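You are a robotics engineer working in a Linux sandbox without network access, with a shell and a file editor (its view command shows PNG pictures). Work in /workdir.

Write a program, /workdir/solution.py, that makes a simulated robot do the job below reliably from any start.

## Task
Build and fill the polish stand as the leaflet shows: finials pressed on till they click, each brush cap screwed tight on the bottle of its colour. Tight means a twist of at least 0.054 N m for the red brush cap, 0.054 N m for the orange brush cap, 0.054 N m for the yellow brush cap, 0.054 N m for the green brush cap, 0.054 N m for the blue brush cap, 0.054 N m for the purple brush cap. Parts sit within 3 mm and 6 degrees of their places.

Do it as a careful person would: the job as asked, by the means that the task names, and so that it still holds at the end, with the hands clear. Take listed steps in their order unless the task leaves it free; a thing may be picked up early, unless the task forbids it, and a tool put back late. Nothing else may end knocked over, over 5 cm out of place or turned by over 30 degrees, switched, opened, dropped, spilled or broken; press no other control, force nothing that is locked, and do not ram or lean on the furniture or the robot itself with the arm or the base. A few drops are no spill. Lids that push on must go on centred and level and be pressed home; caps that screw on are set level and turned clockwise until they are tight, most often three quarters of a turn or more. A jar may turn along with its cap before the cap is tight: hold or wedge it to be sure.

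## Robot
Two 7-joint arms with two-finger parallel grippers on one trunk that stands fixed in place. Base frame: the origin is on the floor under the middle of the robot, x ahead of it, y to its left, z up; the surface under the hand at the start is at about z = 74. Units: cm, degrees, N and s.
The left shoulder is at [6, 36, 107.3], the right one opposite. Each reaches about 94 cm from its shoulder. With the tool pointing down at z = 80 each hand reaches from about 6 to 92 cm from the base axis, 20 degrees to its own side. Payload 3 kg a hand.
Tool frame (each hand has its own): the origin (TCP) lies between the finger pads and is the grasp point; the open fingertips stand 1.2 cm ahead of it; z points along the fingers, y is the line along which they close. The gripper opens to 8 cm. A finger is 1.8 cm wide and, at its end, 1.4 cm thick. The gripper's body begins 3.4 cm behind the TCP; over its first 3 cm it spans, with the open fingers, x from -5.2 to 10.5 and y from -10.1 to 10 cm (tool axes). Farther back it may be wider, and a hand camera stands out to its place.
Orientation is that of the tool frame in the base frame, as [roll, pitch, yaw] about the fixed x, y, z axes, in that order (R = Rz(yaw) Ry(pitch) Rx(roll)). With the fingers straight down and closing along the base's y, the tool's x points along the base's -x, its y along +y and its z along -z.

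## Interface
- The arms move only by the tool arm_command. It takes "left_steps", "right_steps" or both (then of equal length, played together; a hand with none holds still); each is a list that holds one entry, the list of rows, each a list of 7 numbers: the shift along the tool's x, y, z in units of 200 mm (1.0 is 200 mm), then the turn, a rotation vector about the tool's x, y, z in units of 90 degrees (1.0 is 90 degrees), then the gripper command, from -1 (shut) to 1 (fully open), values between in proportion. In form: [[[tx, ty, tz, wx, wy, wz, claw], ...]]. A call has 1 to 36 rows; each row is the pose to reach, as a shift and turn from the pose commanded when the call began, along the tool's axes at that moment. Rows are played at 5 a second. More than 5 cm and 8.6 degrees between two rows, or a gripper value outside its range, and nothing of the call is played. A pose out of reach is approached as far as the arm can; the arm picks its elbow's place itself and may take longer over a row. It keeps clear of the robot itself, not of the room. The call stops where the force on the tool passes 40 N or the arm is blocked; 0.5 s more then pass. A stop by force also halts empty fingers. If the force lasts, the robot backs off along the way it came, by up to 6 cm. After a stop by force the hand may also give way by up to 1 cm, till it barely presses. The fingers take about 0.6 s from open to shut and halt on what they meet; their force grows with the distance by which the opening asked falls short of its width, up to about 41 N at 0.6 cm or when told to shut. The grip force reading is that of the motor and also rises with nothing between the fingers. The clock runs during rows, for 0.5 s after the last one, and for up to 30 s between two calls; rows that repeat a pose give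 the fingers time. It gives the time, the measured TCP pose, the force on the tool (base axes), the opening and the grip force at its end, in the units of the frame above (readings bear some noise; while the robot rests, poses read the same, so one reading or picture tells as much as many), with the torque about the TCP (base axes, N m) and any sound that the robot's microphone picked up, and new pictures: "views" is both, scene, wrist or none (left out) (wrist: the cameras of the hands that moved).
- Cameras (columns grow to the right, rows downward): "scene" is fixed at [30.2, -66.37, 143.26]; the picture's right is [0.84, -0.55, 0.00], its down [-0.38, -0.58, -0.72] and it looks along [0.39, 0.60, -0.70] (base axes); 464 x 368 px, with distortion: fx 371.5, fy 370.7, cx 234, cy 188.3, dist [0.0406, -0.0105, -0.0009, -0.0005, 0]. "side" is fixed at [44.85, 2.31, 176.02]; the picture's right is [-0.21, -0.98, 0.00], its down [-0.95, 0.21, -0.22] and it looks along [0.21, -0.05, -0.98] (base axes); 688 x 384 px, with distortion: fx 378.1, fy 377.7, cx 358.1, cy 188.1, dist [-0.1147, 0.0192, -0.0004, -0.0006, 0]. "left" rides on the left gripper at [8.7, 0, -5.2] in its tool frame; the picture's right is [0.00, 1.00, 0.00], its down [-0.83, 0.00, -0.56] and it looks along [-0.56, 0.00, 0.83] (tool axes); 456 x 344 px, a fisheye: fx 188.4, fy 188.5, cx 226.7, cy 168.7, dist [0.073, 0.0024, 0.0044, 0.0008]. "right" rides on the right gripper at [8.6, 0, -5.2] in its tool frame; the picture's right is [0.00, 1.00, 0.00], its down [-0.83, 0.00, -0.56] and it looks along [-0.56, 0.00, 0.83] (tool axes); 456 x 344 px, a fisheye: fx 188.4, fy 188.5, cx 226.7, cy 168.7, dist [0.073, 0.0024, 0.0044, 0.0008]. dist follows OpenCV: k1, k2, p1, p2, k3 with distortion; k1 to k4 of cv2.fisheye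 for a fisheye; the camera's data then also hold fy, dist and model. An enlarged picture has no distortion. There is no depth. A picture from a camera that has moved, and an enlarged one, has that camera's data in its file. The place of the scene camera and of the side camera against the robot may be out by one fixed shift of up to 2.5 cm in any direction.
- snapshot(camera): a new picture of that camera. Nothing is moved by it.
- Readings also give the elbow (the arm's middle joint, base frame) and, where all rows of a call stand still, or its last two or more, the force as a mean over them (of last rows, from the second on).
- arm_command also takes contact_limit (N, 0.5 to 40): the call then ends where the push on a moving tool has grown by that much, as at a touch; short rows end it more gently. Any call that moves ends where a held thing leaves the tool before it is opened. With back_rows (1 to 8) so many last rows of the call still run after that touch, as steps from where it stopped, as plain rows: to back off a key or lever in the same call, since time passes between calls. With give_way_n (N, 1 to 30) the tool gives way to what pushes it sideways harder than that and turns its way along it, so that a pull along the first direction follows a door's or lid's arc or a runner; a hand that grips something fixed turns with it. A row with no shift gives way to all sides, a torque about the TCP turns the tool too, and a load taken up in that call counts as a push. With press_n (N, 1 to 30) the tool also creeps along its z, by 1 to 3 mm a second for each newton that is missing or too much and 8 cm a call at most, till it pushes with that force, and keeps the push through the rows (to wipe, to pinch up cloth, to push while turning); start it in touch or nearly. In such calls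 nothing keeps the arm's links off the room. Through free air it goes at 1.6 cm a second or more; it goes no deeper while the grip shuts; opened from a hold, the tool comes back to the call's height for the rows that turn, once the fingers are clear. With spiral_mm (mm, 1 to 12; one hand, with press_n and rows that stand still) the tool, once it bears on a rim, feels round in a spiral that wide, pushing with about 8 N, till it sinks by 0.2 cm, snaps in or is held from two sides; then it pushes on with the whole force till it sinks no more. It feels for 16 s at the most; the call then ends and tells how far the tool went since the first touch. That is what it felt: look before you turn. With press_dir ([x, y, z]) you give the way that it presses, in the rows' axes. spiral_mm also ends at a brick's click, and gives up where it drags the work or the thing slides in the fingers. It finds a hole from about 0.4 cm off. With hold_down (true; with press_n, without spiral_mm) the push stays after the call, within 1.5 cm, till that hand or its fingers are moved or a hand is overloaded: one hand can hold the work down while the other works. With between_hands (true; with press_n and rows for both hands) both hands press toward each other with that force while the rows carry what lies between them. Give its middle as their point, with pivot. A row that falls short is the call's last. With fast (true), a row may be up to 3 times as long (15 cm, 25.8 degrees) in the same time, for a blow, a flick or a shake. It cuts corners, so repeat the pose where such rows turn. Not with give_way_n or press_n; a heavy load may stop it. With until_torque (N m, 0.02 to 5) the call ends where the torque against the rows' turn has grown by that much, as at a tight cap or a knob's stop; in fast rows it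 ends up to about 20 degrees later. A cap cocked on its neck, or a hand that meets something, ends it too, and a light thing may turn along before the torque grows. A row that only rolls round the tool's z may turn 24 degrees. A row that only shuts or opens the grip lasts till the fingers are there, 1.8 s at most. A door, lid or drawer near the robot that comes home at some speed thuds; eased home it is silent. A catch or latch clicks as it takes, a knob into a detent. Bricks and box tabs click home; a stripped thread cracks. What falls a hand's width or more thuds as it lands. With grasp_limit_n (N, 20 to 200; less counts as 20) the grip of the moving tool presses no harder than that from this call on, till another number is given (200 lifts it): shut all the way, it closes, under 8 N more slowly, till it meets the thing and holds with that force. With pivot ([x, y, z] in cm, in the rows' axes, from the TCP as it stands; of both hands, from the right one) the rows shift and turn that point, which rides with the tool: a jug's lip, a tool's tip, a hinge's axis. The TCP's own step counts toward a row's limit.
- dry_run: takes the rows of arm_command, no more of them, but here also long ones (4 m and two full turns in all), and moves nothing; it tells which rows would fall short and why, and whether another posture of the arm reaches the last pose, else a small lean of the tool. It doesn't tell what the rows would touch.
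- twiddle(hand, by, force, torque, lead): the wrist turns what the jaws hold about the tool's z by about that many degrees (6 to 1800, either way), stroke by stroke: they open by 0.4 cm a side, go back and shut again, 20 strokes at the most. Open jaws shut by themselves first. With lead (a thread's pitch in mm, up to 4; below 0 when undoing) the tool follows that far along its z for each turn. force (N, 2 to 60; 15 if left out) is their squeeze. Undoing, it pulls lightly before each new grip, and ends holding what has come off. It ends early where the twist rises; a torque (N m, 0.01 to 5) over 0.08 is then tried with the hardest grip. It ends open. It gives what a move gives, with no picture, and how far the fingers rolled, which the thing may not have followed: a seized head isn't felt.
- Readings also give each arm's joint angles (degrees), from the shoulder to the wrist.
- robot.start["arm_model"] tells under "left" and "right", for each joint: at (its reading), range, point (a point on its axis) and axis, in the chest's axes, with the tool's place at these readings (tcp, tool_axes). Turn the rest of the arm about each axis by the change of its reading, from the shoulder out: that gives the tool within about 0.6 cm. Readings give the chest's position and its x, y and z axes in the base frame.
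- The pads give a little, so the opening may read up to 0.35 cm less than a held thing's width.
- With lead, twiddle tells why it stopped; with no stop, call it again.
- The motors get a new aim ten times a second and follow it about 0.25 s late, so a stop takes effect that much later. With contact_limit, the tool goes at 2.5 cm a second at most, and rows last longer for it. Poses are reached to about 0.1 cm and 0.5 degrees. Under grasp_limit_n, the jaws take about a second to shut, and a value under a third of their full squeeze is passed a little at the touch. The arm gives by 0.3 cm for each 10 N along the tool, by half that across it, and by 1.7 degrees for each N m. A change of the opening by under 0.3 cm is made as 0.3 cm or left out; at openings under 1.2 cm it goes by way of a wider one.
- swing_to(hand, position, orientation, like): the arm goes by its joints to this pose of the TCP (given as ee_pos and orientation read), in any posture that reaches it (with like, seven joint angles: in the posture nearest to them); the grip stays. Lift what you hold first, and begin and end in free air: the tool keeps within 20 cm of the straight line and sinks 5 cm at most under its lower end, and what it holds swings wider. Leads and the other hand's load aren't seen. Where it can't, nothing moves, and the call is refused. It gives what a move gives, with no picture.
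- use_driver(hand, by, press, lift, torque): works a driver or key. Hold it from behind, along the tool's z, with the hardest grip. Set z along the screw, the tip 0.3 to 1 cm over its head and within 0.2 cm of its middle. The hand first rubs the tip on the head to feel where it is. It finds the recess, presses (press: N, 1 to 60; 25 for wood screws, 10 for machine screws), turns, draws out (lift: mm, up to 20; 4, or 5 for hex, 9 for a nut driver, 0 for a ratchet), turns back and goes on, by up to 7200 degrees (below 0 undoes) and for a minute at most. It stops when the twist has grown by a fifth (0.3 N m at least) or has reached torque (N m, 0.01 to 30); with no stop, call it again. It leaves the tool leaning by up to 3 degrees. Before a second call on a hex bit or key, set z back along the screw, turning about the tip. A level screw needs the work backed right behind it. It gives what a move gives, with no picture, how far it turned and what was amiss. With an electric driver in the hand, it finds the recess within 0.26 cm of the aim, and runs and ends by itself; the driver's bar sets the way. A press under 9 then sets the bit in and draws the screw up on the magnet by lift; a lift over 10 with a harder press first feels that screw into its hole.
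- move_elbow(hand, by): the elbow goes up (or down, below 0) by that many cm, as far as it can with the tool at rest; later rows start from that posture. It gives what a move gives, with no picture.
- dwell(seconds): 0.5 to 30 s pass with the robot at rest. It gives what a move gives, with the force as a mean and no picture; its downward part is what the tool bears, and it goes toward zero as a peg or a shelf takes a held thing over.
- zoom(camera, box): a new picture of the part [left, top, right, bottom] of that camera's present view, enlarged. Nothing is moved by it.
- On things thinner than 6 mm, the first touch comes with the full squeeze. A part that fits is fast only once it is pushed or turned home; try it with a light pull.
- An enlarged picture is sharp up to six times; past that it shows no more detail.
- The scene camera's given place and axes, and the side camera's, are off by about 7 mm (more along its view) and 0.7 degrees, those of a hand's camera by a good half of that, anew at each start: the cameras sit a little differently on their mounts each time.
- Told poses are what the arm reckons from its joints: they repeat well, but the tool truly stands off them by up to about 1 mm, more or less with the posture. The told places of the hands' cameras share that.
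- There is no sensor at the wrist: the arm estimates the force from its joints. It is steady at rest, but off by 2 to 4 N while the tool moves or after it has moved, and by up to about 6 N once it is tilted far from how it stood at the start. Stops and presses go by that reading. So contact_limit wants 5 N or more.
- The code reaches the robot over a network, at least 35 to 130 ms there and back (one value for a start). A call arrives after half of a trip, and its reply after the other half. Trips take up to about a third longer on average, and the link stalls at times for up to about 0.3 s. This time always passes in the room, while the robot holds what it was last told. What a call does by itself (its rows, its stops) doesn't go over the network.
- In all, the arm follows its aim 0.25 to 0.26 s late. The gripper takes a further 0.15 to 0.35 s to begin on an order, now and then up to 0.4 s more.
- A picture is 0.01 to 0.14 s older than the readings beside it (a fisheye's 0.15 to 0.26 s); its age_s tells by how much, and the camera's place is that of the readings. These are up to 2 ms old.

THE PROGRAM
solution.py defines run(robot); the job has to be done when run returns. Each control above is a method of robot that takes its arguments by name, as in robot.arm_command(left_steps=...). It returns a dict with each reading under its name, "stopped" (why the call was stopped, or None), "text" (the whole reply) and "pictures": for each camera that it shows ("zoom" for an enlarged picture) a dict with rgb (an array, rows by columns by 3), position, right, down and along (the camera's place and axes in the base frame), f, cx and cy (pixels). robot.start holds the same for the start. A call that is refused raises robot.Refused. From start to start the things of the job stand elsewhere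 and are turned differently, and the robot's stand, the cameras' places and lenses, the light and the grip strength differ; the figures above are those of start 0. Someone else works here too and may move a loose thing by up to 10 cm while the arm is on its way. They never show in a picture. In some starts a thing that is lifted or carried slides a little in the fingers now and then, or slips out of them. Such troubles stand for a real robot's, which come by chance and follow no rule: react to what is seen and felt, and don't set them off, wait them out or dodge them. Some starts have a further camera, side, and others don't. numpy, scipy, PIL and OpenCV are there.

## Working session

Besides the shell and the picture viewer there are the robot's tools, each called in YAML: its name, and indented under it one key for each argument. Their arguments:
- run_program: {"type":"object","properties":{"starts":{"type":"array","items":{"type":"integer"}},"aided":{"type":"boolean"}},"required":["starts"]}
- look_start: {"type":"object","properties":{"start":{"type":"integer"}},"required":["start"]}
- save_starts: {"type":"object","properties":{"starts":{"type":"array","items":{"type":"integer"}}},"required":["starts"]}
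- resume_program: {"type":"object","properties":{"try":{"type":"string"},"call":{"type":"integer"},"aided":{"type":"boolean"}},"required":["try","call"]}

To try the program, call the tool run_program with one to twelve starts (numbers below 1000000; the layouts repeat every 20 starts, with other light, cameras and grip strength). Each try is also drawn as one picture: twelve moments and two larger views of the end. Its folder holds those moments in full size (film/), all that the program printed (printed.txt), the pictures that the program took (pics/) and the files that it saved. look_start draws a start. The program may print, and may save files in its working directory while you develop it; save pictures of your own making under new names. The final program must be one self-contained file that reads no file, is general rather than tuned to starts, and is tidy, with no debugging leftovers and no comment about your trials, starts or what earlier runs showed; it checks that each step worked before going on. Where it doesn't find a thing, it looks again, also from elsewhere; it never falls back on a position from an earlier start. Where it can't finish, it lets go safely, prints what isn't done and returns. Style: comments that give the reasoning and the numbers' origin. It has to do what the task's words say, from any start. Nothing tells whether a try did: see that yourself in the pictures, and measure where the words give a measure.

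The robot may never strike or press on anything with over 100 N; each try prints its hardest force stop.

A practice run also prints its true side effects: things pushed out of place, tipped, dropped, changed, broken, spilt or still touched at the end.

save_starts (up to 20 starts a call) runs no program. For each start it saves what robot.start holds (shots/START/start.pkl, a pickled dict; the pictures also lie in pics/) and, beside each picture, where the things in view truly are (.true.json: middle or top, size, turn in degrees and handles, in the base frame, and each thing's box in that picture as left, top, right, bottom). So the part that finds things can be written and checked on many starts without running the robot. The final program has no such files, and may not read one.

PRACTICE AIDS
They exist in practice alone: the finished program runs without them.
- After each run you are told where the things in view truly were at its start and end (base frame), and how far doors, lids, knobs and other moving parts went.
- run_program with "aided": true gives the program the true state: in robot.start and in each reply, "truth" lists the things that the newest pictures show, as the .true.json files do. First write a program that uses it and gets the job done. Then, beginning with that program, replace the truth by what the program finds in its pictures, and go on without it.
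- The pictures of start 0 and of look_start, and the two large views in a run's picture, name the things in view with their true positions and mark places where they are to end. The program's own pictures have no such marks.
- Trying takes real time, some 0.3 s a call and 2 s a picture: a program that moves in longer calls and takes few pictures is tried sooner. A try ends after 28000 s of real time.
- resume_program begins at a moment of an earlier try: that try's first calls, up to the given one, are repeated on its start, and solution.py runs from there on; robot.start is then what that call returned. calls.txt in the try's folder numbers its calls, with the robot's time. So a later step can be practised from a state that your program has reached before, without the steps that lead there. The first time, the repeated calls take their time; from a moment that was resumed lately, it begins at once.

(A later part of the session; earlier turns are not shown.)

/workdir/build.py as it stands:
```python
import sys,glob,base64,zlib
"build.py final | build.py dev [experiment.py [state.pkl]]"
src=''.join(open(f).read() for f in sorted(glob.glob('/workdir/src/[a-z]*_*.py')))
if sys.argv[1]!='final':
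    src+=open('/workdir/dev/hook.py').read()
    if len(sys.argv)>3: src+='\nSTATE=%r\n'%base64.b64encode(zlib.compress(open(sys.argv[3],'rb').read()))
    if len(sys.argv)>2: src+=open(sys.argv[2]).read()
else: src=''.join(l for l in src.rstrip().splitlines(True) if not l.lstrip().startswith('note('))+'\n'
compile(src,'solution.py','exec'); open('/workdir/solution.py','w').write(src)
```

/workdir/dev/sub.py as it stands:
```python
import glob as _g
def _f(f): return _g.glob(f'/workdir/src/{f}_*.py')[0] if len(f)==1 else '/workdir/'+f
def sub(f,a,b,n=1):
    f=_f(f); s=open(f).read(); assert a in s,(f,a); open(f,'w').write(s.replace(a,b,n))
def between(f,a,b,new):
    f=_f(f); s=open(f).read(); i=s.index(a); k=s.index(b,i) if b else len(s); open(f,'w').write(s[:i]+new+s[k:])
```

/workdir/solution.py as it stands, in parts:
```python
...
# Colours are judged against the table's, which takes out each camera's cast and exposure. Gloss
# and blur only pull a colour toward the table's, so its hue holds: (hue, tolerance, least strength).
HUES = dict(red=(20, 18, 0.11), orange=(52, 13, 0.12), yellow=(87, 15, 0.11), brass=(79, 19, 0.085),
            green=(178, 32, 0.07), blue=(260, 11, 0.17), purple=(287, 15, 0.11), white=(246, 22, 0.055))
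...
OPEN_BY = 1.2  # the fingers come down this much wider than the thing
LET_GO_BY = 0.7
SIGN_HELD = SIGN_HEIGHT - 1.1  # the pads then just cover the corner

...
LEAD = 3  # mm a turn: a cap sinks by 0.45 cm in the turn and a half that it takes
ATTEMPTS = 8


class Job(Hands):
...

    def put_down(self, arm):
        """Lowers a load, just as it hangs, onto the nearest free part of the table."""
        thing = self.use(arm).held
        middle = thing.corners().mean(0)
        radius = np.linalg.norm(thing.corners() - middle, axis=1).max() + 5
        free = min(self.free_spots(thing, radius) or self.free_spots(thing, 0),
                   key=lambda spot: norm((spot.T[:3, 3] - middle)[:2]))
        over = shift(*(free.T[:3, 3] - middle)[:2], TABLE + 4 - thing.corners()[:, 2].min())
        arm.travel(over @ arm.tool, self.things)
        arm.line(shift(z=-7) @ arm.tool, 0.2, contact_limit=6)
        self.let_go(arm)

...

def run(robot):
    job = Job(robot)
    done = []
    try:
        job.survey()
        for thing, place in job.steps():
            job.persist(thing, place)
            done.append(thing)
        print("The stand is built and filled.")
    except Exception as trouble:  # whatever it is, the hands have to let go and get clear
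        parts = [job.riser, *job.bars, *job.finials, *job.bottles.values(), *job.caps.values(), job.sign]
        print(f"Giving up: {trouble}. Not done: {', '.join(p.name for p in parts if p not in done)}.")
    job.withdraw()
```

View /workdir/v/a.png

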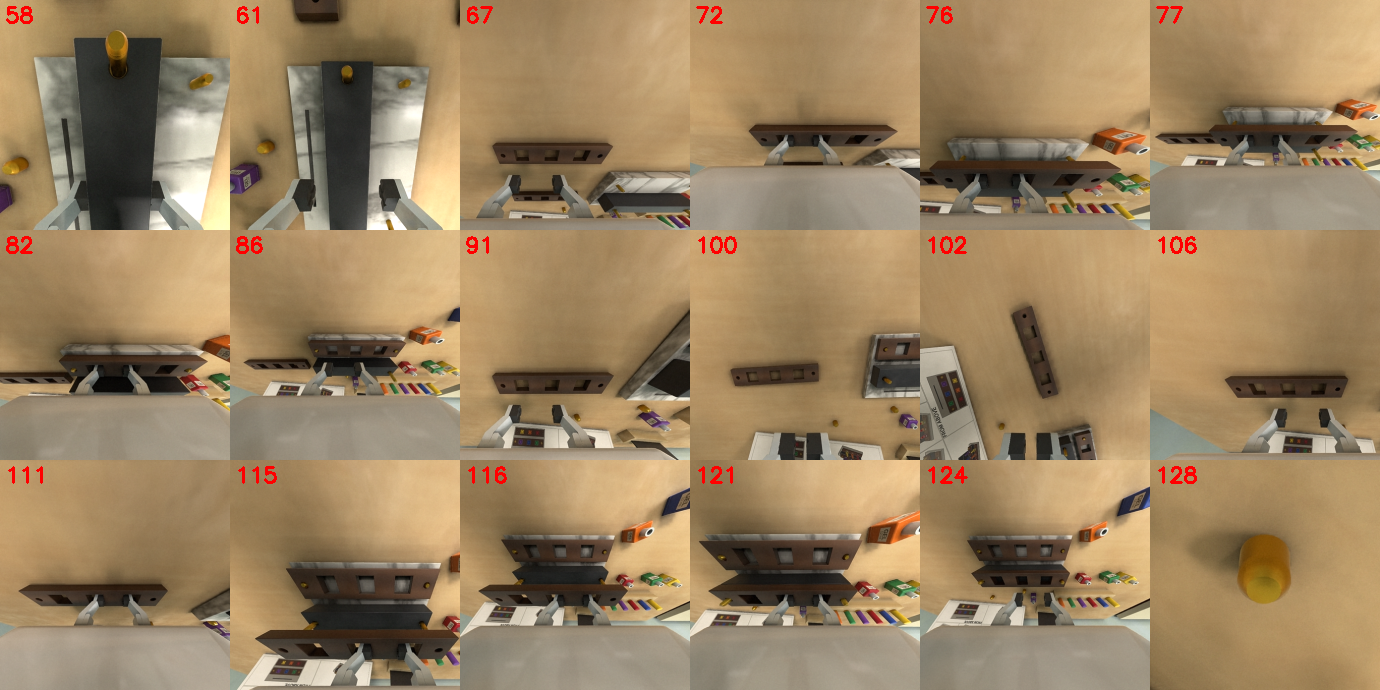

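View /workdir/v/b.png

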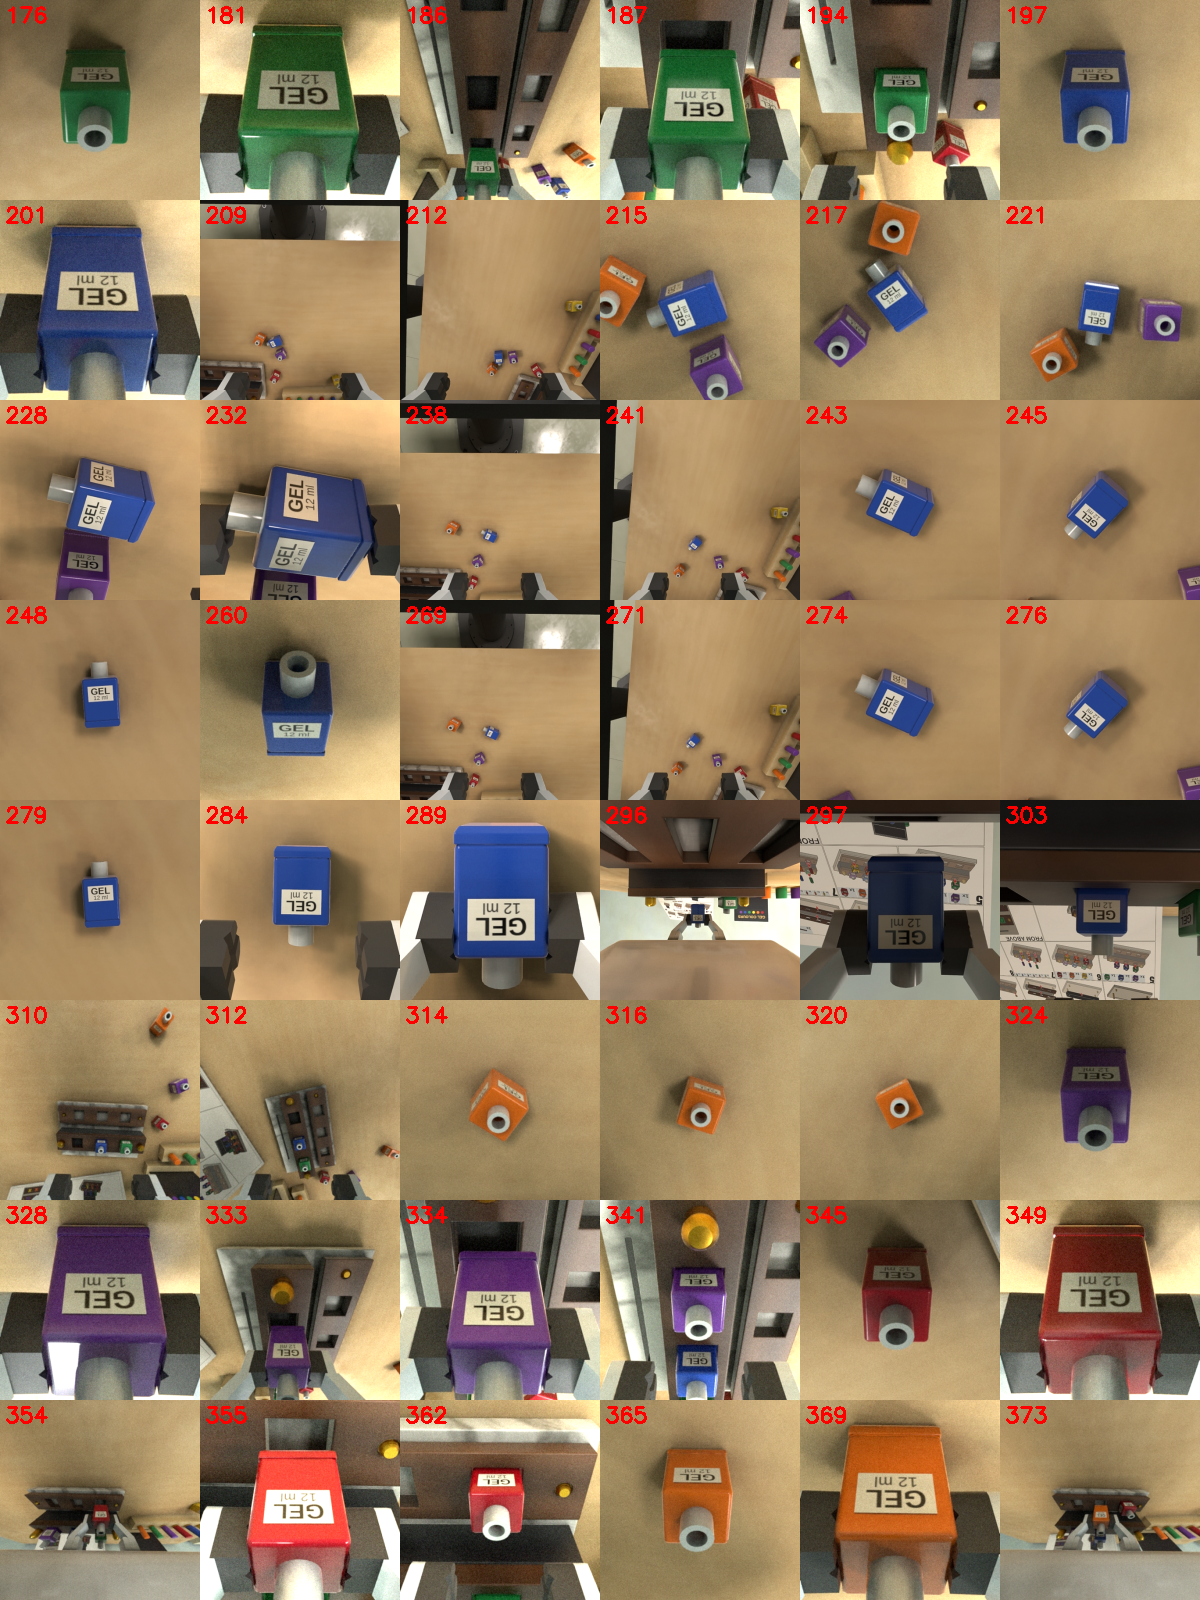

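```bash
cd /workdir; cat > /tmp/e6.py <<'E'
exec(open('/workdir/dev/sub.py').read())
sub('j','ATTEMPTS = 8\n','ATTEMPTS = 12  # for each step; standing a fallen bottle up again can take several\n')
sub('g','LET_GO_BY = 0.7\n','LET_GO_BY = 0.7  # twice what the pads give, and little enough for the room between bottles\n')
sub('e','''# and blur only pull a colour toward the table's, so its hue holds: (hue, tolerance, least strength).
''','''# and blur only pull a colour toward the table's, so its hue holds. For each colour, as read off the
# parts' pixels: (hue, tolerance, least strength).
''')
sub('j','''    def put_down(self, arm):''','''    def put_down(self, arm):''')
sub('j','''def run(robot):
''','''def run(robot):
    """Does the job, or as much of it as it can, and leaves the hands clear."""
''')
E
python3 /tmp/e6.py && python3 build.py final && diff final_043.py solution.py; cp solution.py final_045.py
```

```text
522c522,523
< # and blur only pull a colour toward the table's, so its hue holds: (hue, tolerance, least strength).
---
> # and blur only pull a colour toward the table's, so its hue holds. For each colour, as read off the
> # parts' pixels: (hue, tolerance, least strength).
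1059c1060
< LET_GO_BY = 0.7
---
> LET_GO_BY = 0.7  # twice what the pads give, and little enough for the room between bottles
1812c1813
< ATTEMPTS = 8
---
> ATTEMPTS = 12  # for each step; standing a fallen bottle up again can take several
1985a1987
>     """Does the job, or as much of it as it can, and leaves the hands clear."""
```

run_program:
  starts: [212,213,214,215,216,217,218,219,220,221,222,223]

```text
start 212: the program ran to its end; ended at 1346 s after 544 calls; force stops 0; side effects: none; picture: runs/045_start212/film.png
truly, at the start (base frame, cm): marble slab middle [67.2, -18.6, 78.0], turned -99.0 degrees; riser block middle [82.1, -42.3, 75.7], turned -86.0 degrees; well bar middle [55.9, -44.5, 74.7], turned -109.0 degrees; well bar middle [72.2, -49.7, 74.7], turned -81.0 degrees; colour sign middle [88.1, -1.5, 82.6], turned -110.0 degrees; red polish bottle middle [67.8, 11.0, 76.3], turned -92.0 degrees; orange polish bottle middle [54.2, -3.7, 76.3], turned -89.0 degrees; yellow polish bottle middle [66.8, 19.2, 76.3], turned -74.0 degrees; green polish bottle middle [49.5, 14.5, 76.3], turned -68.0 degrees; blue polish bottle middle [55.5, 10.2, 76.3], turned -102.0 degrees; purple polish bottle middle [60.1, 0.2, 76.3], turned -108.0 degrees; brass finial middle [84.5, -18.6, 74.9], turned -64.0 degrees; brass finial middle [80.1, -25.1, 74.9], turned -68.0 degrees; red brush cap middle [75.2, 15.8, 77.8], turned -94.0 degrees; orange brush cap middle [74.3, 3.2, 77.8], turned -94.0 degrees; yellow brush cap middle [75.8, 24.2, 77.8], turned -94.0 degrees
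truly, at the end (base frame, cm): marble slab middle [67.2, -18.6, 78.0], turned -99.0 degrees; riser block middle [68.4, -18.8, 77.9], turned -99.0 degrees; well bar middle [62.2, -17.8, 76.9], turned -99.0 degrees; well bar middle [68.4, -18.8, 80.3], turned -99.0 degrees; colour sign middle [73.6, -19.6, 82.8], turned -99.0 degrees; red polish bottle middle [63.2, -11.9, 78.5], turned -99.0 degrees; orange polish bottle middle [62.2, -17.8, 78.5], turned 171.0 degrees; yellow polish bottle middle [61.3, -23.7, 78.5], turned -100.0 degrees; green polish bottle middle [69.3, -12.9, 81.9], turned -99.0 degrees; blue polish bottle middle [68.4, -18.8, 81.9], turned -98.0 degrees; purple polish bottle middle [67.4, -24.7, 81.9], turned -99.0 degrees; brass finial middle [69.9, -9.1, 82.0], turned -14.0 degrees; brass finial middle [66.8, -28.5, 82.0], turned -63.0 degrees; red brush cap middle [63.2, -11.9, 80.2], turned 76.0 degrees; orange brush cap middle [62.2, -17.8, 80.2], turned 75.0 degrees; yellow brush cap middle [61.3, -23.7, 80.2], turned 79.0 degrees
Setback at the yellow cap: the yellow cap does not go in.
The stand is built and filled.

start 213: the program ran to its end; ended at 1266 s after 527 calls; force stops 0; side effects: none; picture: runs/045_start213/film.png
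truly, at the start (base frame, cm): marble slab middle [67.5, -17.4, 78.0], turned -90.0 degrees; riser block middle [76.3, -42.6, 75.7], turned -100.0 degrees; well bar middle [53.6, -45.8, 74.7], turned -110.0 degrees; well bar middle [66.6, -47.2, 74.7], turned -83.0 degrees; colour sign middle [90.3, 0.3, 82.6], turned -78.0 degrees; red polish bottle middle [69.2, 9.3, 76.3], turned -114.0 degrees; orange polish bottle middle [54.9, -11.0, 76.3], turned -85.0 degrees; yellow polish bottle middle [60.8, 4.0, 76.3], turned -94.0 degrees; green polish bottle middle [48.8, 12.8, 76.3], turned -83.0 degrees; blue polish bottle middle [48.8, 6.0, 76.3], turned -82.0 degrees; purple polish bottle middle [68.1, 2.1, 76.3], turned -112.0 degrees; brass finial middle [78.1, -9.2, 74.9], turned -82.0 degrees; brass finial middle [78.3, -20.0, 74.9], turned -88.0 degrees; red brush cap middle [76.0, 12.3, 77.8], turned -86.0 degrees; orange brush cap middle [76.9, -0.3, 77.8], turned -86.0 degrees; yellow brush cap middle [75.4, 20.7, 77.8], turned -86.0 degrees
truly, at the end (base frame, cm): marble slab middle [67.4, -17.4, 78.0], turned -90.0 degrees; riser block middle [68.7, -17.4, 77.9], turned -90.0 degrees; well bar middle [62.4, -17.4, 76.9], turned -90.0 degrees; well bar middle [68.6, -17.4, 80.3], turned -90.0 degrees; colour sign middle [73.5, -17.4, 82.8], turned -90.0 degrees; red polish bottle middle [62.5, -11.4, 78.5], turned -92.0 degrees; orange polish bottle middle [62.4, -17.4, 78.5], turned -90.0 degrees; yellow polish bottle middle [62.4, -23.4, 78.5], turned 178.0 degrees; green polish bottle middle [68.7, -11.4, 81.9], turned -90.0 degrees; blue polish bottle middle [68.7, -17.4, 81.9], turned -89.0 degrees; purple polish bottle middle [68.6, -23.4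, 81.9], turned 179.0 degrees; brass finial middle [68.7, -7.6, 82.0], turned -172.0 degrees; brass finial middle [68.6, -27.2, 82.0], turned -178.0 degrees; red brush cap middle [62.5, -11.4, 80.2], turned 62.0 degrees; orange brush cap middle [62.4, -17.4, 80.2], turned 48.0 degrees; yellow brush cap middle [62.4, -23.4, 80.2], turned 76.0 degrees
Setback at the blue bottle: the blue bottle has slipped out of the fingers.
The stand is built and filled.

start 214: the program ran to its end; ended at 1215 s after 507 calls; force stops 0; side effects: none; picture: runs/045_start214/film.png
truly, at the start (base frame, cm): marble slab middle [64.0, -20.4, 78.0], turned -90.0 degrees; riser block middle [77.2, -40.2, 75.7], turned -97.0 degrees; well bar middle [47.5, -40.1, 74.7], turned -81.0 degrees; well bar middle [63.3, -46.7, 74.7], turned -92.0 degrees; colour sign middle [83.1, 7.3, 82.6], turned -97.0 degrees; red polish bottle middle [65.1, 8.8, 76.3], turned -88.0 degrees; orange polish bottle middle [53.3, -2.2, 76.3], turned -107.0 degrees; yellow polish bottle middle [58.9, 4.0, 76.3], turned -98.0 degrees; green polish bottle middle [61.3, 19.8, 76.3], turned -97.0 degrees; blue polish bottle middle [56.0, 10.0, 76.3], turned -57.0 degrees; purple polish bottle middle [58.8, -3.0, 76.3], turned -62.0 degrees; brass finial middle [76.6, -23.7, 74.9], turned -109.0 degrees; brass finial middle [80.3, -18.6, 74.9], turned -83.0 degrees; red brush cap middle [74.2, 12.2, 77.8], turned -94.0 degrees; orange brush cap middle [73.4, -0.4, 77.8], turned -94.0 degrees; yellow brush cap middle [74.7, 20.5, 77.8], turned -94.0 degrees
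truly, at the end (base frame, cm): marble slab middle [64.0, -20.4, 78.0], turned -90.0 degrees; riser block middle [65.2, -20.4, 77.9], turned -90.0 degrees; well bar middle [59.0, -20.5, 76.9], turned -90.0 degrees; well bar middle [65.2, -20.4, 80.3], turned -90.0 degrees; colour sign middle [70.2, -20.3, 82.8], turned -90.0 degrees; red polish bottle middle [58.9, -14.4, 78.5], turned -90.0 degrees; orange polish bottle middle [59.0, -20.4, 78.5], turned -180.0 degrees; yellow polish bottle middle [59.0, -26.5, 78.5], turned -178.0 degrees; green polish bottle middle [65.1, -14.4, 81.9], turned -90.0 degrees; blue polish bottle middle [65.2, -20.4, 81.9], turned -88.0 degrees; purple polish bottle middle [65.2, -26.4, 81.9], turned -90.0 degrees; brass finial middle [65.2, -30.2, 82.0], turned -93.0 degrees; brass finial middle [65.1, -10.6, 82.0], turned -38.0 degrees; red brush cap middle [58.9, -14.4, 80.2], turned 42.0 degrees; orange brush cap middle [59.0, -20.4, 80.2], turned 87.0 degrees; yellow brush cap middle [59.0, -26.5, 80.2], turned 103.0 degrees
Setback at the red bottle: the red bottle is not where it was.
The stand is built and filled.

start 215: the program ran to its end; ended at 1326 s after 553 calls; force stops 0; side effects: none; picture: runs/045_start215/film.png
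truly, at the start (base frame, cm): marble slab middle [61.0, -17.6, 78.0], turned -84.0 degrees; riser block middle [76.3, -44.9, 75.7], turned -89.0 degrees; well bar middle [49.1, -44.0, 74.7], turned -78.0 degrees; well bar middle [68.4, -42.9, 74.7], turned -89.0 degrees; colour sign middle [86.3, 5.1, 82.6], turned -81.0 degrees; red polish bottle middle [64.5, 10.0, 76.3], turned -86.0 degrees; orange polish bottle middle [59.1, 1.7, 76.3], turned -117.0 degrees; yellow polish bottle middle [79.0, 17.7, 76.3], turned -54.0 degrees; green polish bottle middle [53.4, 6.2, 76.3], turned -83.0 degrees; blue polish bottle middle [50.4, -1.0, 76.3], turned -86.0 degrees; purple polish bottle middle [64.2, -0.9, 76.3], turned -109.0 degrees; brass finial middle [78.2, -30.6, 74.9], turned -130.0 degrees; brass finial middle [75.1, -25.3, 74.9], turned -90.0 degrees; red brush cap middle [72.5, 13.4, 77.8], turned -90.0 degrees; orange brush cap middle [72.4, 0.8, 77.8], turned -90.0 degrees; yellow brush cap middle [72.5, 21.8, 77.8], turned -90.0 degrees
truly, at the end (base frame, cm): marble slab middle [61.0, -17.6, 78.0], turned -84.0 degrees; riser block middle [62.3, -17.5, 77.9], turned -84.0 degrees; well bar middle [56.0, -18.0, 76.9], turned -85.0 degrees; well bar middle [62.2, -17.4, 80.3], turned -85.0 degrees; colour sign middle [67.2, -16.9, 82.8], turned -84.0 degrees; red polish bottle middle [55.4, -12.1, 78.5], turned -84.0 degrees; orange polish bottle middle [56.0, -18.1, 78.5], turned -174.0 degrees; yellow polish bottle middle [56.6, -24.0, 78.5], turned -174.0 degrees; green polish bottle middle [61.6, -11.5, 81.9], turned -84.0 degrees; blue polish bottle middle [62.2, -17.4, 81.9], turned -83.0 degrees; purple polish bottle middle [62.8, -23.4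, 81.9], turned -84.0 degrees; brass finial middle [63.2, -27.2, 82.0], turned -106.0 degrees; brass finial middle [61.2, -7.7, 82.0], turned -70.0 degrees; red brush cap middle [55.4, -12.1, 80.2], turned 81.0 degrees; orange brush cap middle [56.0, -18.1, 80.2], turned 66.0 degrees; yellow brush cap middle [56.6, -24.0, 80.2], turned 66.0 degrees
Setback at the finial: the finial is not between the fingers.
Setback at the blue bottle: the blue bottle has slipped out of the fingers.
Setback at the orange bottle: the orange bottle does not sit in its place.
The stand is built and filled.

start 216: the program ran to its end; ended at 1252 s after 510 calls; force stops 0; side effects: none; picture: runs/045_start216/film.png
truly, at the start (base frame, cm): marble slab middle [64.5, -19.6, 78.0], turned -80.0 degrees; riser block middle [76.9, -47.2, 75.7], turned -84.0 degrees; well bar middle [50.7, -47.5, 74.7], turned -105.0 degrees; well bar middle [63.2, -45.5, 74.7], turned -87.0 degrees; colour sign middle [84.7, 2.8, 82.6], turned -67.0 degrees; red polish bottle middle [66.4, 9.4, 76.3], turned -101.0 degrees; orange polish bottle middle [46.5, -11.1, 76.3], turned -72.0 degrees; yellow polish bottle middle [64.7, 20.9, 76.3], turned -112.0 degrees; green polish bottle middle [51.4, 4.8, 76.3], turned -88.0 degrees; blue polish bottle middle [46.2, -4.9, 76.3], turned -50.0 degrees; purple polish bottle middle [55.7, -1.8, 76.3], turned -111.0 degrees; brass finial middle [77.1, -16.0, 74.9], turned -76.0 degrees; brass finial middle [77.2, -26.1, 74.9], turned -106.0 degrees; red brush cap middle [74.1, 10.7, 77.8], turned -91.0 degrees; orange brush cap middle [73.8, -1.9, 77.8], turned -91.0 degrees; yellow brush cap middle [74.3, 19.1, 77.8], turned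 -91.0 degrees
truly, at the end (base frame, cm): marble slab middle [64.5, -19.6, 78.0], turned -80.0 degrees; riser block middle [65.7, -19.4, 77.9], turned -80.0 degrees; well bar middle [59.5, -20.5, 76.9], turned -81.0 degrees; well bar middle [65.6, -19.4, 80.3], turned -81.0 degrees; colour sign middle [70.7, -18.5, 82.8], turned -80.0 degrees; red polish bottle middle [58.5, -14.5, 78.5], turned 100.0 degrees; orange polish bottle middle [59.5, -20.5, 78.5], turned -170.0 degrees; yellow polish bottle middle [60.5, -26.4, 78.5], turned 98.0 degrees; green polish bottle middle [64.6, -13.5, 81.9], turned -80.0 degrees; blue polish bottle middle [65.6, -19.4, 81.9], turned -82.0 degrees; purple polish bottle middle [66.7, -25.3, 81.9], turned -80.0 degrees; brass finial middle [67.3, -29.1, 82.0], turned -82.0 degrees; brass finial middle [64.0, -9.7, 82.0], turned 174.0 degrees; red brush cap middle [58.5, -14.5, 80.2], turned 40.0 degrees; orange brush cap middle [59.5, -20.5, 80.2], turned 68.0 degrees; yellow brush cap middle [60.5, -26.4, 80.2], turned 98.0 degrees
Setback at the blue bottle: the blue bottle is not where it was.
The stand is built and filled.

start 217: the program ran to its end; ended at 1172 s after 495 calls; force stops 0; side effects: none; picture: runs/045_start217/film.png
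truly, at the start (base frame, cm): marble slab middle [63.3, -18.4, 78.0], turned -83.0 degrees; riser block middle [76.3, -45.5, 75.7], turned -91.0 degrees; well bar middle [55.2, -46.0, 74.7], turned -71.0 degrees; well bar middle [65.9, -48.0, 74.7], turned -84.0 degrees; colour sign middle [89.9, -0.9, 82.6], turned -100.0 degrees; red polish bottle middle [64.7, 6.2, 76.3], turned -90.0 degrees; orange polish bottle middle [47.5, -4.8, 76.3], turned -72.0 degrees; yellow polish bottle middle [65.1, 12.5, 76.3], turned -91.0 degrees; green polish bottle middle [46.9, 15.4, 76.3], turned -75.0 degrees; blue polish bottle middle [60.2, -0.5, 76.3], turned -104.0 degrees; purple polish bottle middle [76.5, -9.0, 76.3], turned -72.0 degrees; brass finial middle [76.7, -24.7, 74.9], turned -101.0 degrees; brass finial middle [76.4, -18.0, 74.9], turned -115.0 degrees; red brush cap middle [75.7, 13.2, 77.8], turned -92.0 degrees; orange brush cap middle [75.2, 0.6, 77.8], turned -92.0 degrees; yellow brush cap middle [76.1, 21.6, 77.8], turned -92.0 degrees
truly, at the end (base frame, cm): marble slab middle [63.3, -18.4, 78.0], turned -83.0 degrees; riser block middle [64.5, -18.3, 77.9], turned -83.0 degrees; well bar middle [58.3, -19.0, 76.9], turned -83.0 degrees; well bar middle [64.5, -18.3, 80.3], turned -83.0 degrees; colour sign middle [69.6, -17.6, 82.8], turned -83.0 degrees; red polish bottle middle [57.6, -13.1, 78.5], turned -83.0 degrees; orange polish bottle middle [58.3, -19.0, 78.5], turned -173.0 degrees; yellow polish bottle middle [59.0, -25.0, 78.5], turned -85.0 degrees; green polish bottle middle [63.7, -12.3, 81.9], turned -83.0 degrees; blue polish bottle middle [64.5, -18.3, 81.9], turned -85.0 degrees; purple polish bottle middle [65.2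, -24.2, 81.9], turned -84.0 degrees; brass finial middle [63.3, -8.5, 82.0], turned -80.0 degrees; brass finial middle [65.7, -28.0, 82.0], turned 142.0 degrees; red brush cap middle [57.6, -13.1, 80.2], turned 79.0 degrees; orange brush cap middle [58.3, -19.0, 80.2], turned 65.0 degrees; yellow brush cap middle [59.0, -25.0, 80.2], turned 93.0 degrees
The stand is built and filled.

start 218: the program ran to its end; ended at 1335 s after 568 calls; force stops 0; side effects: none; picture: runs/045_start218/film.png
truly, at the start (base frame, cm): marble slab middle [63.6, -17.1, 78.0], turned -103.0 degrees; riser block middle [74.4, -45.4, 75.7], turned -89.0 degrees; well bar middle [57.6, -49.2, 74.7], turned -97.0 degrees; well bar middle [67.3, -45.0, 74.7], turned -89.0 degrees; colour sign middle [88.5, 1.8, 82.6], turned -59.0 degrees; red polish bottle middle [64.4, 5.8, 76.3], turned -70.0 degrees; orange polish bottle middle [46.2, -4.1, 76.3], turned -125.0 degrees; yellow polish bottle middle [66.4, 13.4, 76.3], turned -85.0 degrees; green polish bottle middle [66.9, 19.8, 76.3], turned -118.0 degrees; blue polish bottle middle [60.3, 11.2, 76.3], turned -125.0 degrees; purple polish bottle middle [58.3, 0.9, 76.3], turned -113.0 degrees; brass finial middle [79.4, -17.1, 74.9], turned -109.0 degrees; brass finial middle [76.6, -29.3, 74.9], turned -89.0 degrees; red brush cap middle [74.3, 14.0, 77.8], turned -80.0 degrees; orange brush cap middle [76.4, 1.6, 77.8], turned -80.0 degrees; yellow brush cap middle [72.9, 22.3, 77.8], turned -80.0 degrees
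truly, at the end (base frame, cm): marble slab middle [63.7, -17.1, 78.0], turned -103.0 degrees; riser block middle [64.9, -17.4, 77.9], turned -103.0 degrees; well bar middle [64.8, -17.5, 80.3], turned -103.0 degrees; well bar middle [58.8, -16.0, 76.9], turned -104.0 degrees; colour sign middle [69.7, -18.6, 82.8], turned -103.0 degrees; red polish bottle middle [60.2, -10.1, 78.5], turned 167.0 degrees; orange polish bottle middle [58.8, -16.0, 78.5], turned -13.0 degrees; yellow polish bottle middle [57.4, -21.8, 78.5], turned -103.0 degrees; green polish bottle middle [66.2, -11.6, 81.9], turned 167.0 degrees; blue polish bottle middle [64.8, -17.5, 81.9], turned -102.0 degrees; purple polish bottle middle [63.4, -23.2, 81.9], turned -103.0 degrees; brass finial middle [67.1, -7.9, 82.0], turned -78.0 degrees; brass finial middle [62.6, -26.9, 82.0], turned -88.0 degrees; red brush cap middle [60.2, -10.1, 80.2], turned 70.0 degrees; orange brush cap middle [58.8, -16.0, 80.2], turned 103.0 degrees; yellow brush cap middle [57.4, -21.8, 80.2], turned 86.0 degrees
Setback at the red bottle: the red bottle has slipped out of the fingers.
The stand is built and filled.

start 219: the program ran to its end; ended at 1216 s after 508 calls; force stops 0; side effects: none; picture: runs/045_start219/film.png
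truly, at the start (base frame, cm): marble slab middle [64.5, -17.4, 78.0], turned -99.0 degrees; riser block middle [79.4, -43.5, 75.7], turned -88.0 degrees; well bar middle [47.0, -38.1, 74.7], turned -106.0 degrees; well bar middle [66.8, -47.9, 74.7], turned -104.0 degrees; colour sign middle [86.6, 4.9, 82.6], turned -67.0 degrees; red polish bottle middle [66.7, 8.1, 76.3], turned -77.0 degrees; orange polish bottle middle [50.7, -9.6, 76.3], turned -72.0 degrees; yellow polish bottle middle [64.2, 15.5, 76.3], turned -66.0 degrees; green polish bottle middle [61.5, 20.6, 76.3], turned -82.0 degrees; blue polish bottle middle [52.4, 3.2, 76.3], turned -59.0 degrees; purple polish bottle middle [63.9, 3.0, 76.3], turned -107.0 degrees; brass finial middle [77.6, -21.3, 74.9], turned -75.0 degrees; brass finial middle [77.0, -26.8, 74.9], turned -116.0 degrees; red brush cap middle [72.5, 14.5, 77.8], turned -91.0 degrees; orange brush cap middle [72.2, 1.9, 77.8], turned -91.0 degrees; yellow brush cap middle [72.8, 22.9, 77.8], turned -91.0 degrees
truly, at the end (base frame, cm): marble slab middle [64.5, -17.4, 78.0], turned -99.0 degrees; riser block middle [65.7, -17.6, 77.9], turned -98.0 degrees; well bar middle [59.5, -16.7, 76.9], turned -99.0 degrees; well bar middle [65.7, -17.6, 80.3], turned -99.0 degrees; colour sign middle [70.8, -18.4, 82.8], turned -99.0 degrees; red polish bottle middle [60.4, -10.8, 78.5], turned -99.0 degrees; orange polish bottle middle [59.5, -16.7, 78.5], turned -99.0 degrees; yellow polish bottle middle [58.6, -22.6, 78.5], turned -98.0 degrees; green polish bottle middle [66.6, -11.7, 81.9], turned 81.0 degrees; blue polish bottle middle [65.7, -17.7, 81.9], turned -98.0 degrees; purple polish bottle middle [64.8, -23.5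, 81.9], turned 171.0 degrees; brass finial middle [67.1, -7.9, 82.0], turned -39.0 degrees; brass finial middle [64.2, -27.3, 82.0], turned -109.0 degrees; red brush cap middle [60.4, -10.8, 80.2], turned 79.0 degrees; orange brush cap middle [59.5, -16.7, 80.2], turned 80.0 degrees; yellow brush cap middle [58.6, -22.6, 80.2], turned 67.0 degrees
Setback at the green bottle: the green bottle has slipped out of the fingers.
The stand is built and filled.

start 220: the program ran to its end; ended at 1177 s after 510 calls; force stops 0; side effects: none; picture: runs/045_start220/film.png
truly, at the start (base frame, cm): marble slab middle [62.2, -4.9, 78.0], turned -88.0 degrees; riser block middle [74.8, -27.4, 75.7], turned -90.0 degrees; well bar middle [48.9, -33.4, 74.7], turned -88.0 degrees; well bar middle [67.7, -33.1, 74.7], turned -88.0 degrees; colour sign middle [93.0, 7.7, 82.6], turned -100.0 degrees; red polish bottle middle [66.1, 15.7, 76.3], turned -91.0 degrees; orange polish bottle middle [53.3, 10.8, 76.3], turned -63.0 degrees; yellow polish bottle middle [65.7, 30.5, 76.3], turned -117.0 degrees; green polish bottle middle [65.4, 24.6, 76.3], turned -60.0 degrees; blue polish bottle middle [48.5, 16.8, 76.3], turned -67.0 degrees; purple polish bottle middle [78.4, -2.1, 76.3], turned -92.0 degrees; brass finial middle [75.1, -6.4, 74.9], turned -79.0 degrees; brass finial middle [80.2, -23.3, 74.9], turned -62.0 degrees; red brush cap middle [76.0, 22.2, 77.8], turned -87.0 degrees; orange brush cap middle [76.6, 9.6, 77.8], turned -87.0 degrees; yellow brush cap middle [75.6, 30.6, 77.8], turned -87.0 degrees
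truly, at the end (base frame, cm): marble slab middle [62.2, -4.9, 78.0], turned -88.0 degrees; riser block middle [63.4, -4.9, 77.9], turned -89.0 degrees; well bar middle [57.2, -5.1, 76.9], turned -89.0 degrees; well bar middle [63.4, -4.9, 80.3], turned -89.0 degrees; colour sign middle [68.2, -4.8, 82.8], turned -88.0 degrees; red polish bottle middle [57.0, 0.9, 78.5], turned 92.0 degrees; orange polish bottle middle [57.2, -5.1, 78.5], turned -178.0 degrees; yellow polish bottle middle [57.3, -11.1, 78.5], turned -89.0 degrees; green polish bottle middle [63.2, 1.1, 81.9], turned -178.0 degrees; blue polish bottle middle [63.4, -4.9, 81.9], turned -89.0 degrees; purple polish bottle middle [63.5, -10.9, 81.9], turned 2.0 degrees; brass finial middle [63.1, 4.9, 82.0], turned -47.0 degrees; brass finial middle [63.6, -14.7, 82.0], turned -45.0 degrees; red brush cap middle [57.0, 0.9, 80.2], turned 64.0 degrees; orange brush cap middle [57.2, -5.1, 80.2], turned 66.0 degrees; yellow brush cap middle [57.3, -11.1, 80.2], turned 64.0 degrees
The stand is built and filled.

start 221: the program ran to its end; ended at 1250 s after 503 calls; force stops 0; side effects: none; picture: runs/045_start221/film.png
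truly, at the start (base frame, cm): marble slab middle [62.9, -17.1, 78.0], turned -93.0 degrees; riser block middle [74.5, -42.4, 75.7], turned -83.0 degrees; well bar middle [47.7, -39.9, 74.7], turned -85.0 degrees; well bar middle [59.2, -44.2, 74.7], turned -77.0 degrees; colour sign middle [83.3, 3.1, 82.6], turned -108.0 degrees; red polish bottle middle [63.9, 10.6, 76.3], turned -105.0 degrees; orange polish bottle middle [51.1, -2.0, 76.3], turned -100.0 degrees; yellow polish bottle middle [54.6, 15.8, 76.3], turned -116.0 degrees; green polish bottle middle [47.6, 17.1, 76.3], turned -62.0 degrees; blue polish bottle middle [57.2, -1.1, 76.3], turned -111.0 degrees; purple polish bottle middle [62.8, 1.4, 76.3], turned -112.0 degrees; brass finial middle [79.8, -21.5, 74.9], turned -69.0 degrees; brass finial middle [82.2, -13.7, 74.9], turned -92.0 degrees; red brush cap middle [73.3, 15.3, 77.8], turned -90.0 degrees; orange brush cap middle [73.4, 2.7, 77.8], turned -90.0 degrees; yellow brush cap middle [73.2, 23.7, 77.8], turned -90.0 degrees
truly, at the end (base frame, cm): marble slab middle [62.9, -17.1, 78.0], turned -93.0 degrees; riser block middle [64.2, -17.2, 77.9], turned -93.0 degrees; well bar middle [57.9, -16.9, 76.9], turned -94.0 degrees; well bar middle [64.1, -17.2, 80.3], turned -94.0 degrees; colour sign middle [69.0, -17.5, 82.8], turned -93.0 degrees; red polish bottle middle [58.3, -10.9, 78.5], turned -93.0 degrees; orange polish bottle middle [57.9, -16.8, 78.5], turned 177.0 degrees; yellow polish bottle middle [57.6, -22.9, 78.5], turned 176.0 degrees; green polish bottle middle [64.5, -11.2, 81.9], turned -93.0 degrees; blue polish bottle middle [64.1, -17.2, 81.9], turned 177.0 degrees; purple polish bottle middle [63.8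, -23.2, 81.9], turned -93.0 degrees; brass finial middle [63.6, -27.0, 82.0], turned -57.0 degrees; brass finial middle [64.7, -7.4, 82.0], turned -47.0 degrees; red brush cap middle [58.3, -10.9, 80.2], turned 72.0 degrees; orange brush cap middle [57.9, -16.8, 80.2], turned 42.0 degrees; yellow brush cap middle [57.6, -22.9, 80.2], turned 42.0 degrees
Setback at the riser: the riser is not where it was.
The stand is built and filled.

start 222: the program ran to its end; ended at 1761 s after 846 calls; force stops 0; side effects: none; picture: runs/045_start222/film.png
truly, at the start (base frame, cm): marble slab middle [67.9, -20.0, 78.0], turned -93.0 degrees; riser block middle [78.4, -48.5, 75.7], turned -90.0 degrees; well bar middle [47.4, -37.0, 74.7], turned -93.0 degrees; well bar middle [60.5, -47.7, 74.7], turned -60.0 degrees; colour sign middle [81.3, 2.8, 82.6], turned -89.0 degrees; red polish bottle middle [65.1, -3.7, 76.3], turned -123.0 degrees; orange polish bottle middle [50.3, -7.4, 76.3], turned -122.0 degrees; yellow polish bottle middle [67.2, 18.8, 76.3], turned -69.0 degrees; green polish bottle middle [66.0, 9.4, 76.3], turned -126.0 degrees; blue polish bottle middle [49.2, 4.4, 76.3], turned -94.0 degrees; purple polish bottle middle [55.7, -1.2, 76.3], turned -63.0 degrees; brass finial middle [79.1, -17.2, 74.9], turned -115.0 degrees; brass finial middle [79.3, -22.1, 74.9], turned -89.0 degrees; red brush cap middle [74.2, 13.4, 77.8], turned -88.0 degrees; orange brush cap middle [74.6, 0.8, 77.8], turned -88.0 degrees; yellow brush cap middle [73.8, 21.8, 77.8], turned -88.0 degrees
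truly, at the end (base frame, cm): marble slab middle [67.9, -20.0, 78.0], turned -93.0 degrees; riser block middle [69.1, -20.1, 77.9], turned -93.0 degrees; well bar middle [62.9, -19.8, 76.9], turned -93.0 degrees; well bar middle [69.1, -20.1, 80.3], turned -93.0 degrees; colour sign middle [81.3, 2.8, 82.6], turned -89.0 degrees; red polish bottle middle [63.2, -13.8, 78.5], turned 87.0 degrees; orange polish bottle middle [62.9, -19.8, 78.5], turned 177.0 degrees; yellow polish bottle middle [62.6, -25.7, 78.5], turned -91.0 degrees; green polish bottle middle [69.4, -14.1, 81.9], turned 177.0 degrees; blue polish bottle middle [69.1, -20.1, 81.9], turned -93.0 degrees; purple polish bottle middle [68.8, -26.1, 81.9], turned -1.0 degrees; brass finial middle [69.5, -10.3, 82.0], turned 167.0 degrees; brass finial middle [68.6, -29.9, 82.0], turned 178.0 degrees; red brush cap middle [63.2, -13.8, 80.2], turned 73.0 degrees; orange brush cap middle [62.9, -19.8, 80.2], turned 59.0 degrees; yellow brush cap middle [62.6, -25.7, 80.2], turned 121.0 degrees
Setback at the purple bottle: the purple bottle has slipped out of the fingers.
Setback at the blue cap: the blue cap is not where it was.
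Setback at the blue cap: the blue cap is nowhere to be seen.
Setback at the blue cap: the blue cap is nowhere to be seen.
Setback at the blue cap: the blue cap is nowhere to be seen.
Setback at the blue cap: the blue cap is nowhere to be seen.
Setback at the blue cap: the blue cap is nowhere to be seen.
Setback at the blue cap: the blue cap is nowhere to be seen.
Setback at the blue cap: the blue cap is nowhere to be seen.
Setback at the blue cap: the blue cap is nowhere to be seen.
Setback at the blue cap: the blue cap is nowhere to be seen.
Setback at the blue cap: the blue cap is nowhere to be seen.
Setback at the blue cap: the blue cap is nowhere to be seen.
Giving up: the blue cap is nowhere to be seen. Not done: blue cap, sign.

start 223: the program ran to its end; ended at 1200 s after 497 calls; force stops 0; side effects: none; picture: runs/045_start223/film.png
truly, at the start (base frame, cm): marble slab middle [61.9, -17.4, 78.0], turned -92.0 degrees; riser block middle [81.1, -43.0, 75.7], turned -73.0 degrees; well bar middle [52.1, -45.3, 74.7], turned -87.0 degrees; well bar middle [62.1, -42.9, 74.7], turned -87.0 degrees; colour sign middle [82.8, -1.3, 82.6], turned -91.0 degrees; red polish bottle middle [54.3, -1.6, 76.3], turned -65.0 degrees; orange polish bottle middle [48.7, -9.0, 76.3], turned -83.0 degrees; yellow polish bottle middle [65.8, 16.4, 76.3], turned -67.0 degrees; green polish bottle middle [54.7, 5.6, 76.3], turned -59.0 degrees; blue polish bottle middle [60.9, 7.6, 76.3], turned -76.0 degrees; purple polish bottle middle [76.2, -9.2, 76.3], turned -63.0 degrees; brass finial middle [77.1, -25.5, 74.9], turned -61.0 degrees; brass finial middle [78.6, -18.9, 74.9], turned -80.0 degrees; red brush cap middle [73.8, 14.6,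 77.8], turned -95.0 degrees; orange brush cap middle [72.8, 2.1, 77.8], turned -95.0 degrees; yellow brush cap middle [74.5, 23.0, 77.8], turned -95.0 degrees
truly, at the end (base frame, cm): marble slab middle [61.9, -17.4, 78.0], turned -92.0 degrees; riser block middle [63.1, -17.4, 77.9], turned -92.0 degrees; well bar middle [56.9, -17.2, 76.9], turned -92.0 degrees; well bar middle [63.1, -17.4, 80.3], turned -92.0 degrees; colour sign middle [68.1, -17.6, 82.8], turned -92.0 degrees; red polish bottle middle [57.1, -11.3, 78.5], turned -2.0 degrees; orange polish bottle middle [56.9, -17.3, 78.5], turned -92.0 degrees; yellow polish bottle middle [56.7, -23.2, 78.5], turned -92.0 degrees; green polish bottle middle [63.3, -11.4, 81.9], turned -92.0 degrees; blue polish bottle middle [63.1, -17.4, 81.9], turned -92.0 degrees; purple polish bottle middle [62.9, -23.4, 81.9], turned -1.0 degrees; brass finial middle [62.8, -27.2, 82.0], turned -77.0 degrees; brass finial middle [63.4, -7.6, 82.0], turned -67.0 degrees; red brush cap middle [57.1, -11.3, 80.2], turned 83.0 degrees; orange brush cap middle [56.9, -17.3, 80.2], turned 39.0 degrees; yellow brush cap middle [56.7, -23.2, 80.2], turned 38.0 degrees
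The stand is built and filled.
```

```bash
cd /workdir && ls runs/045_start222 && cat runs/045_start222/printed.txt && tail -60 runs/045_start222/calls.txt | cut -c1-220
```

```text
calls.txt
film
film.png
pics
printed.txt
solution.py
Setback at the purple bottle: the purple bottle has slipped out of the fingers.
Setback at the blue cap: the blue cap is not where it was.
Setback at the blue cap: the blue cap is nowhere to be seen.
Setback at the blue cap: the blue cap is nowhere to be seen.
Setback at the blue cap: the blue cap is nowhere to be seen.
Setback at the blue cap: the blue cap is nowhere to be seen.
Setback at the blue cap: the blue cap is nowhere to be seen.
Setback at the blue cap: the blue cap is nowhere to be seen.
Setback at the blue cap: the blue cap is nowhere to be seen.
Setback at the blue cap: the blue cap is nowhere to be seen.
Setback at the blue cap: the blue cap is nowhere to be seen.
Setback at the blue cap: the blue cap is nowhere to be seen.
Setback at the blue cap: the blue cap is nowhere to be seen.
Giving up: the blue cap is nowhere to be seen. Not done: blue cap, sign.
787 1665.7 s zoom
788 1667.8 s arm_command
789 1667.9 s zoom
790 1670.3 s arm_command
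791 1670.6 s zoom
792 1672.8 s arm_command
793 1672.9 s zoom
794 1675.6 s arm_command
795 1675.7 s zoom
796 1679.2 s arm_command
797 1679.2 s zoom
798 1683.1 s arm_command
799 1687.6 s arm_command
800 1687.7 s zoom
801 1689.7 s arm_command
802 1689.8 s zoom
803 1692.3 s arm_command
804 1692.3 s zoom
805 1694.7 s arm_command
806 1694.7 s zoom
807 1697.5 s arm_command
808 1697.5 s zoom
809 1701.1 s arm_command
810 1701.1 s zoom
811 1703.8 s arm_command
812 1703.9 s zoom
813 1707.3 s arm_command
814 1707.4 s zoom
815 1712.1 s arm_command
816 1713.0 s arm_command
817 1713.1 s zoom
818 1716.8 s arm_command
819 1721.3 s arm_command
820 1721.4 s zoom
821 1723.5 s arm_command
822 1723.6 s zoom
823 1726.0 s arm_command
824 1726.1 s zoom
825 1728.4 s arm_command
826 1728.5 s zoom
827 1731.1 s arm_command
828 1731.2 s zoom
829 1734.7 s arm_command
830 1734.8 s zoom
831 1738.7 s arm_command
832 1743.1 s arm_command
833 1743.2 s zoom
834 1745.3 s arm_command
835 1745.3 s zoom
836 1747.8 s arm_command
837 1747.9 s zoom
838 1750.2 s arm_command
839 1750.3 s zoom
840 1753.7 s arm_command
841 1755.5 s arm_command
842 1755.6 s zoom
843 1759.1 s arm_command
844 1759.2 s zoom
845 1760.4 s arm_command
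846 1761.4 s arm_command
```

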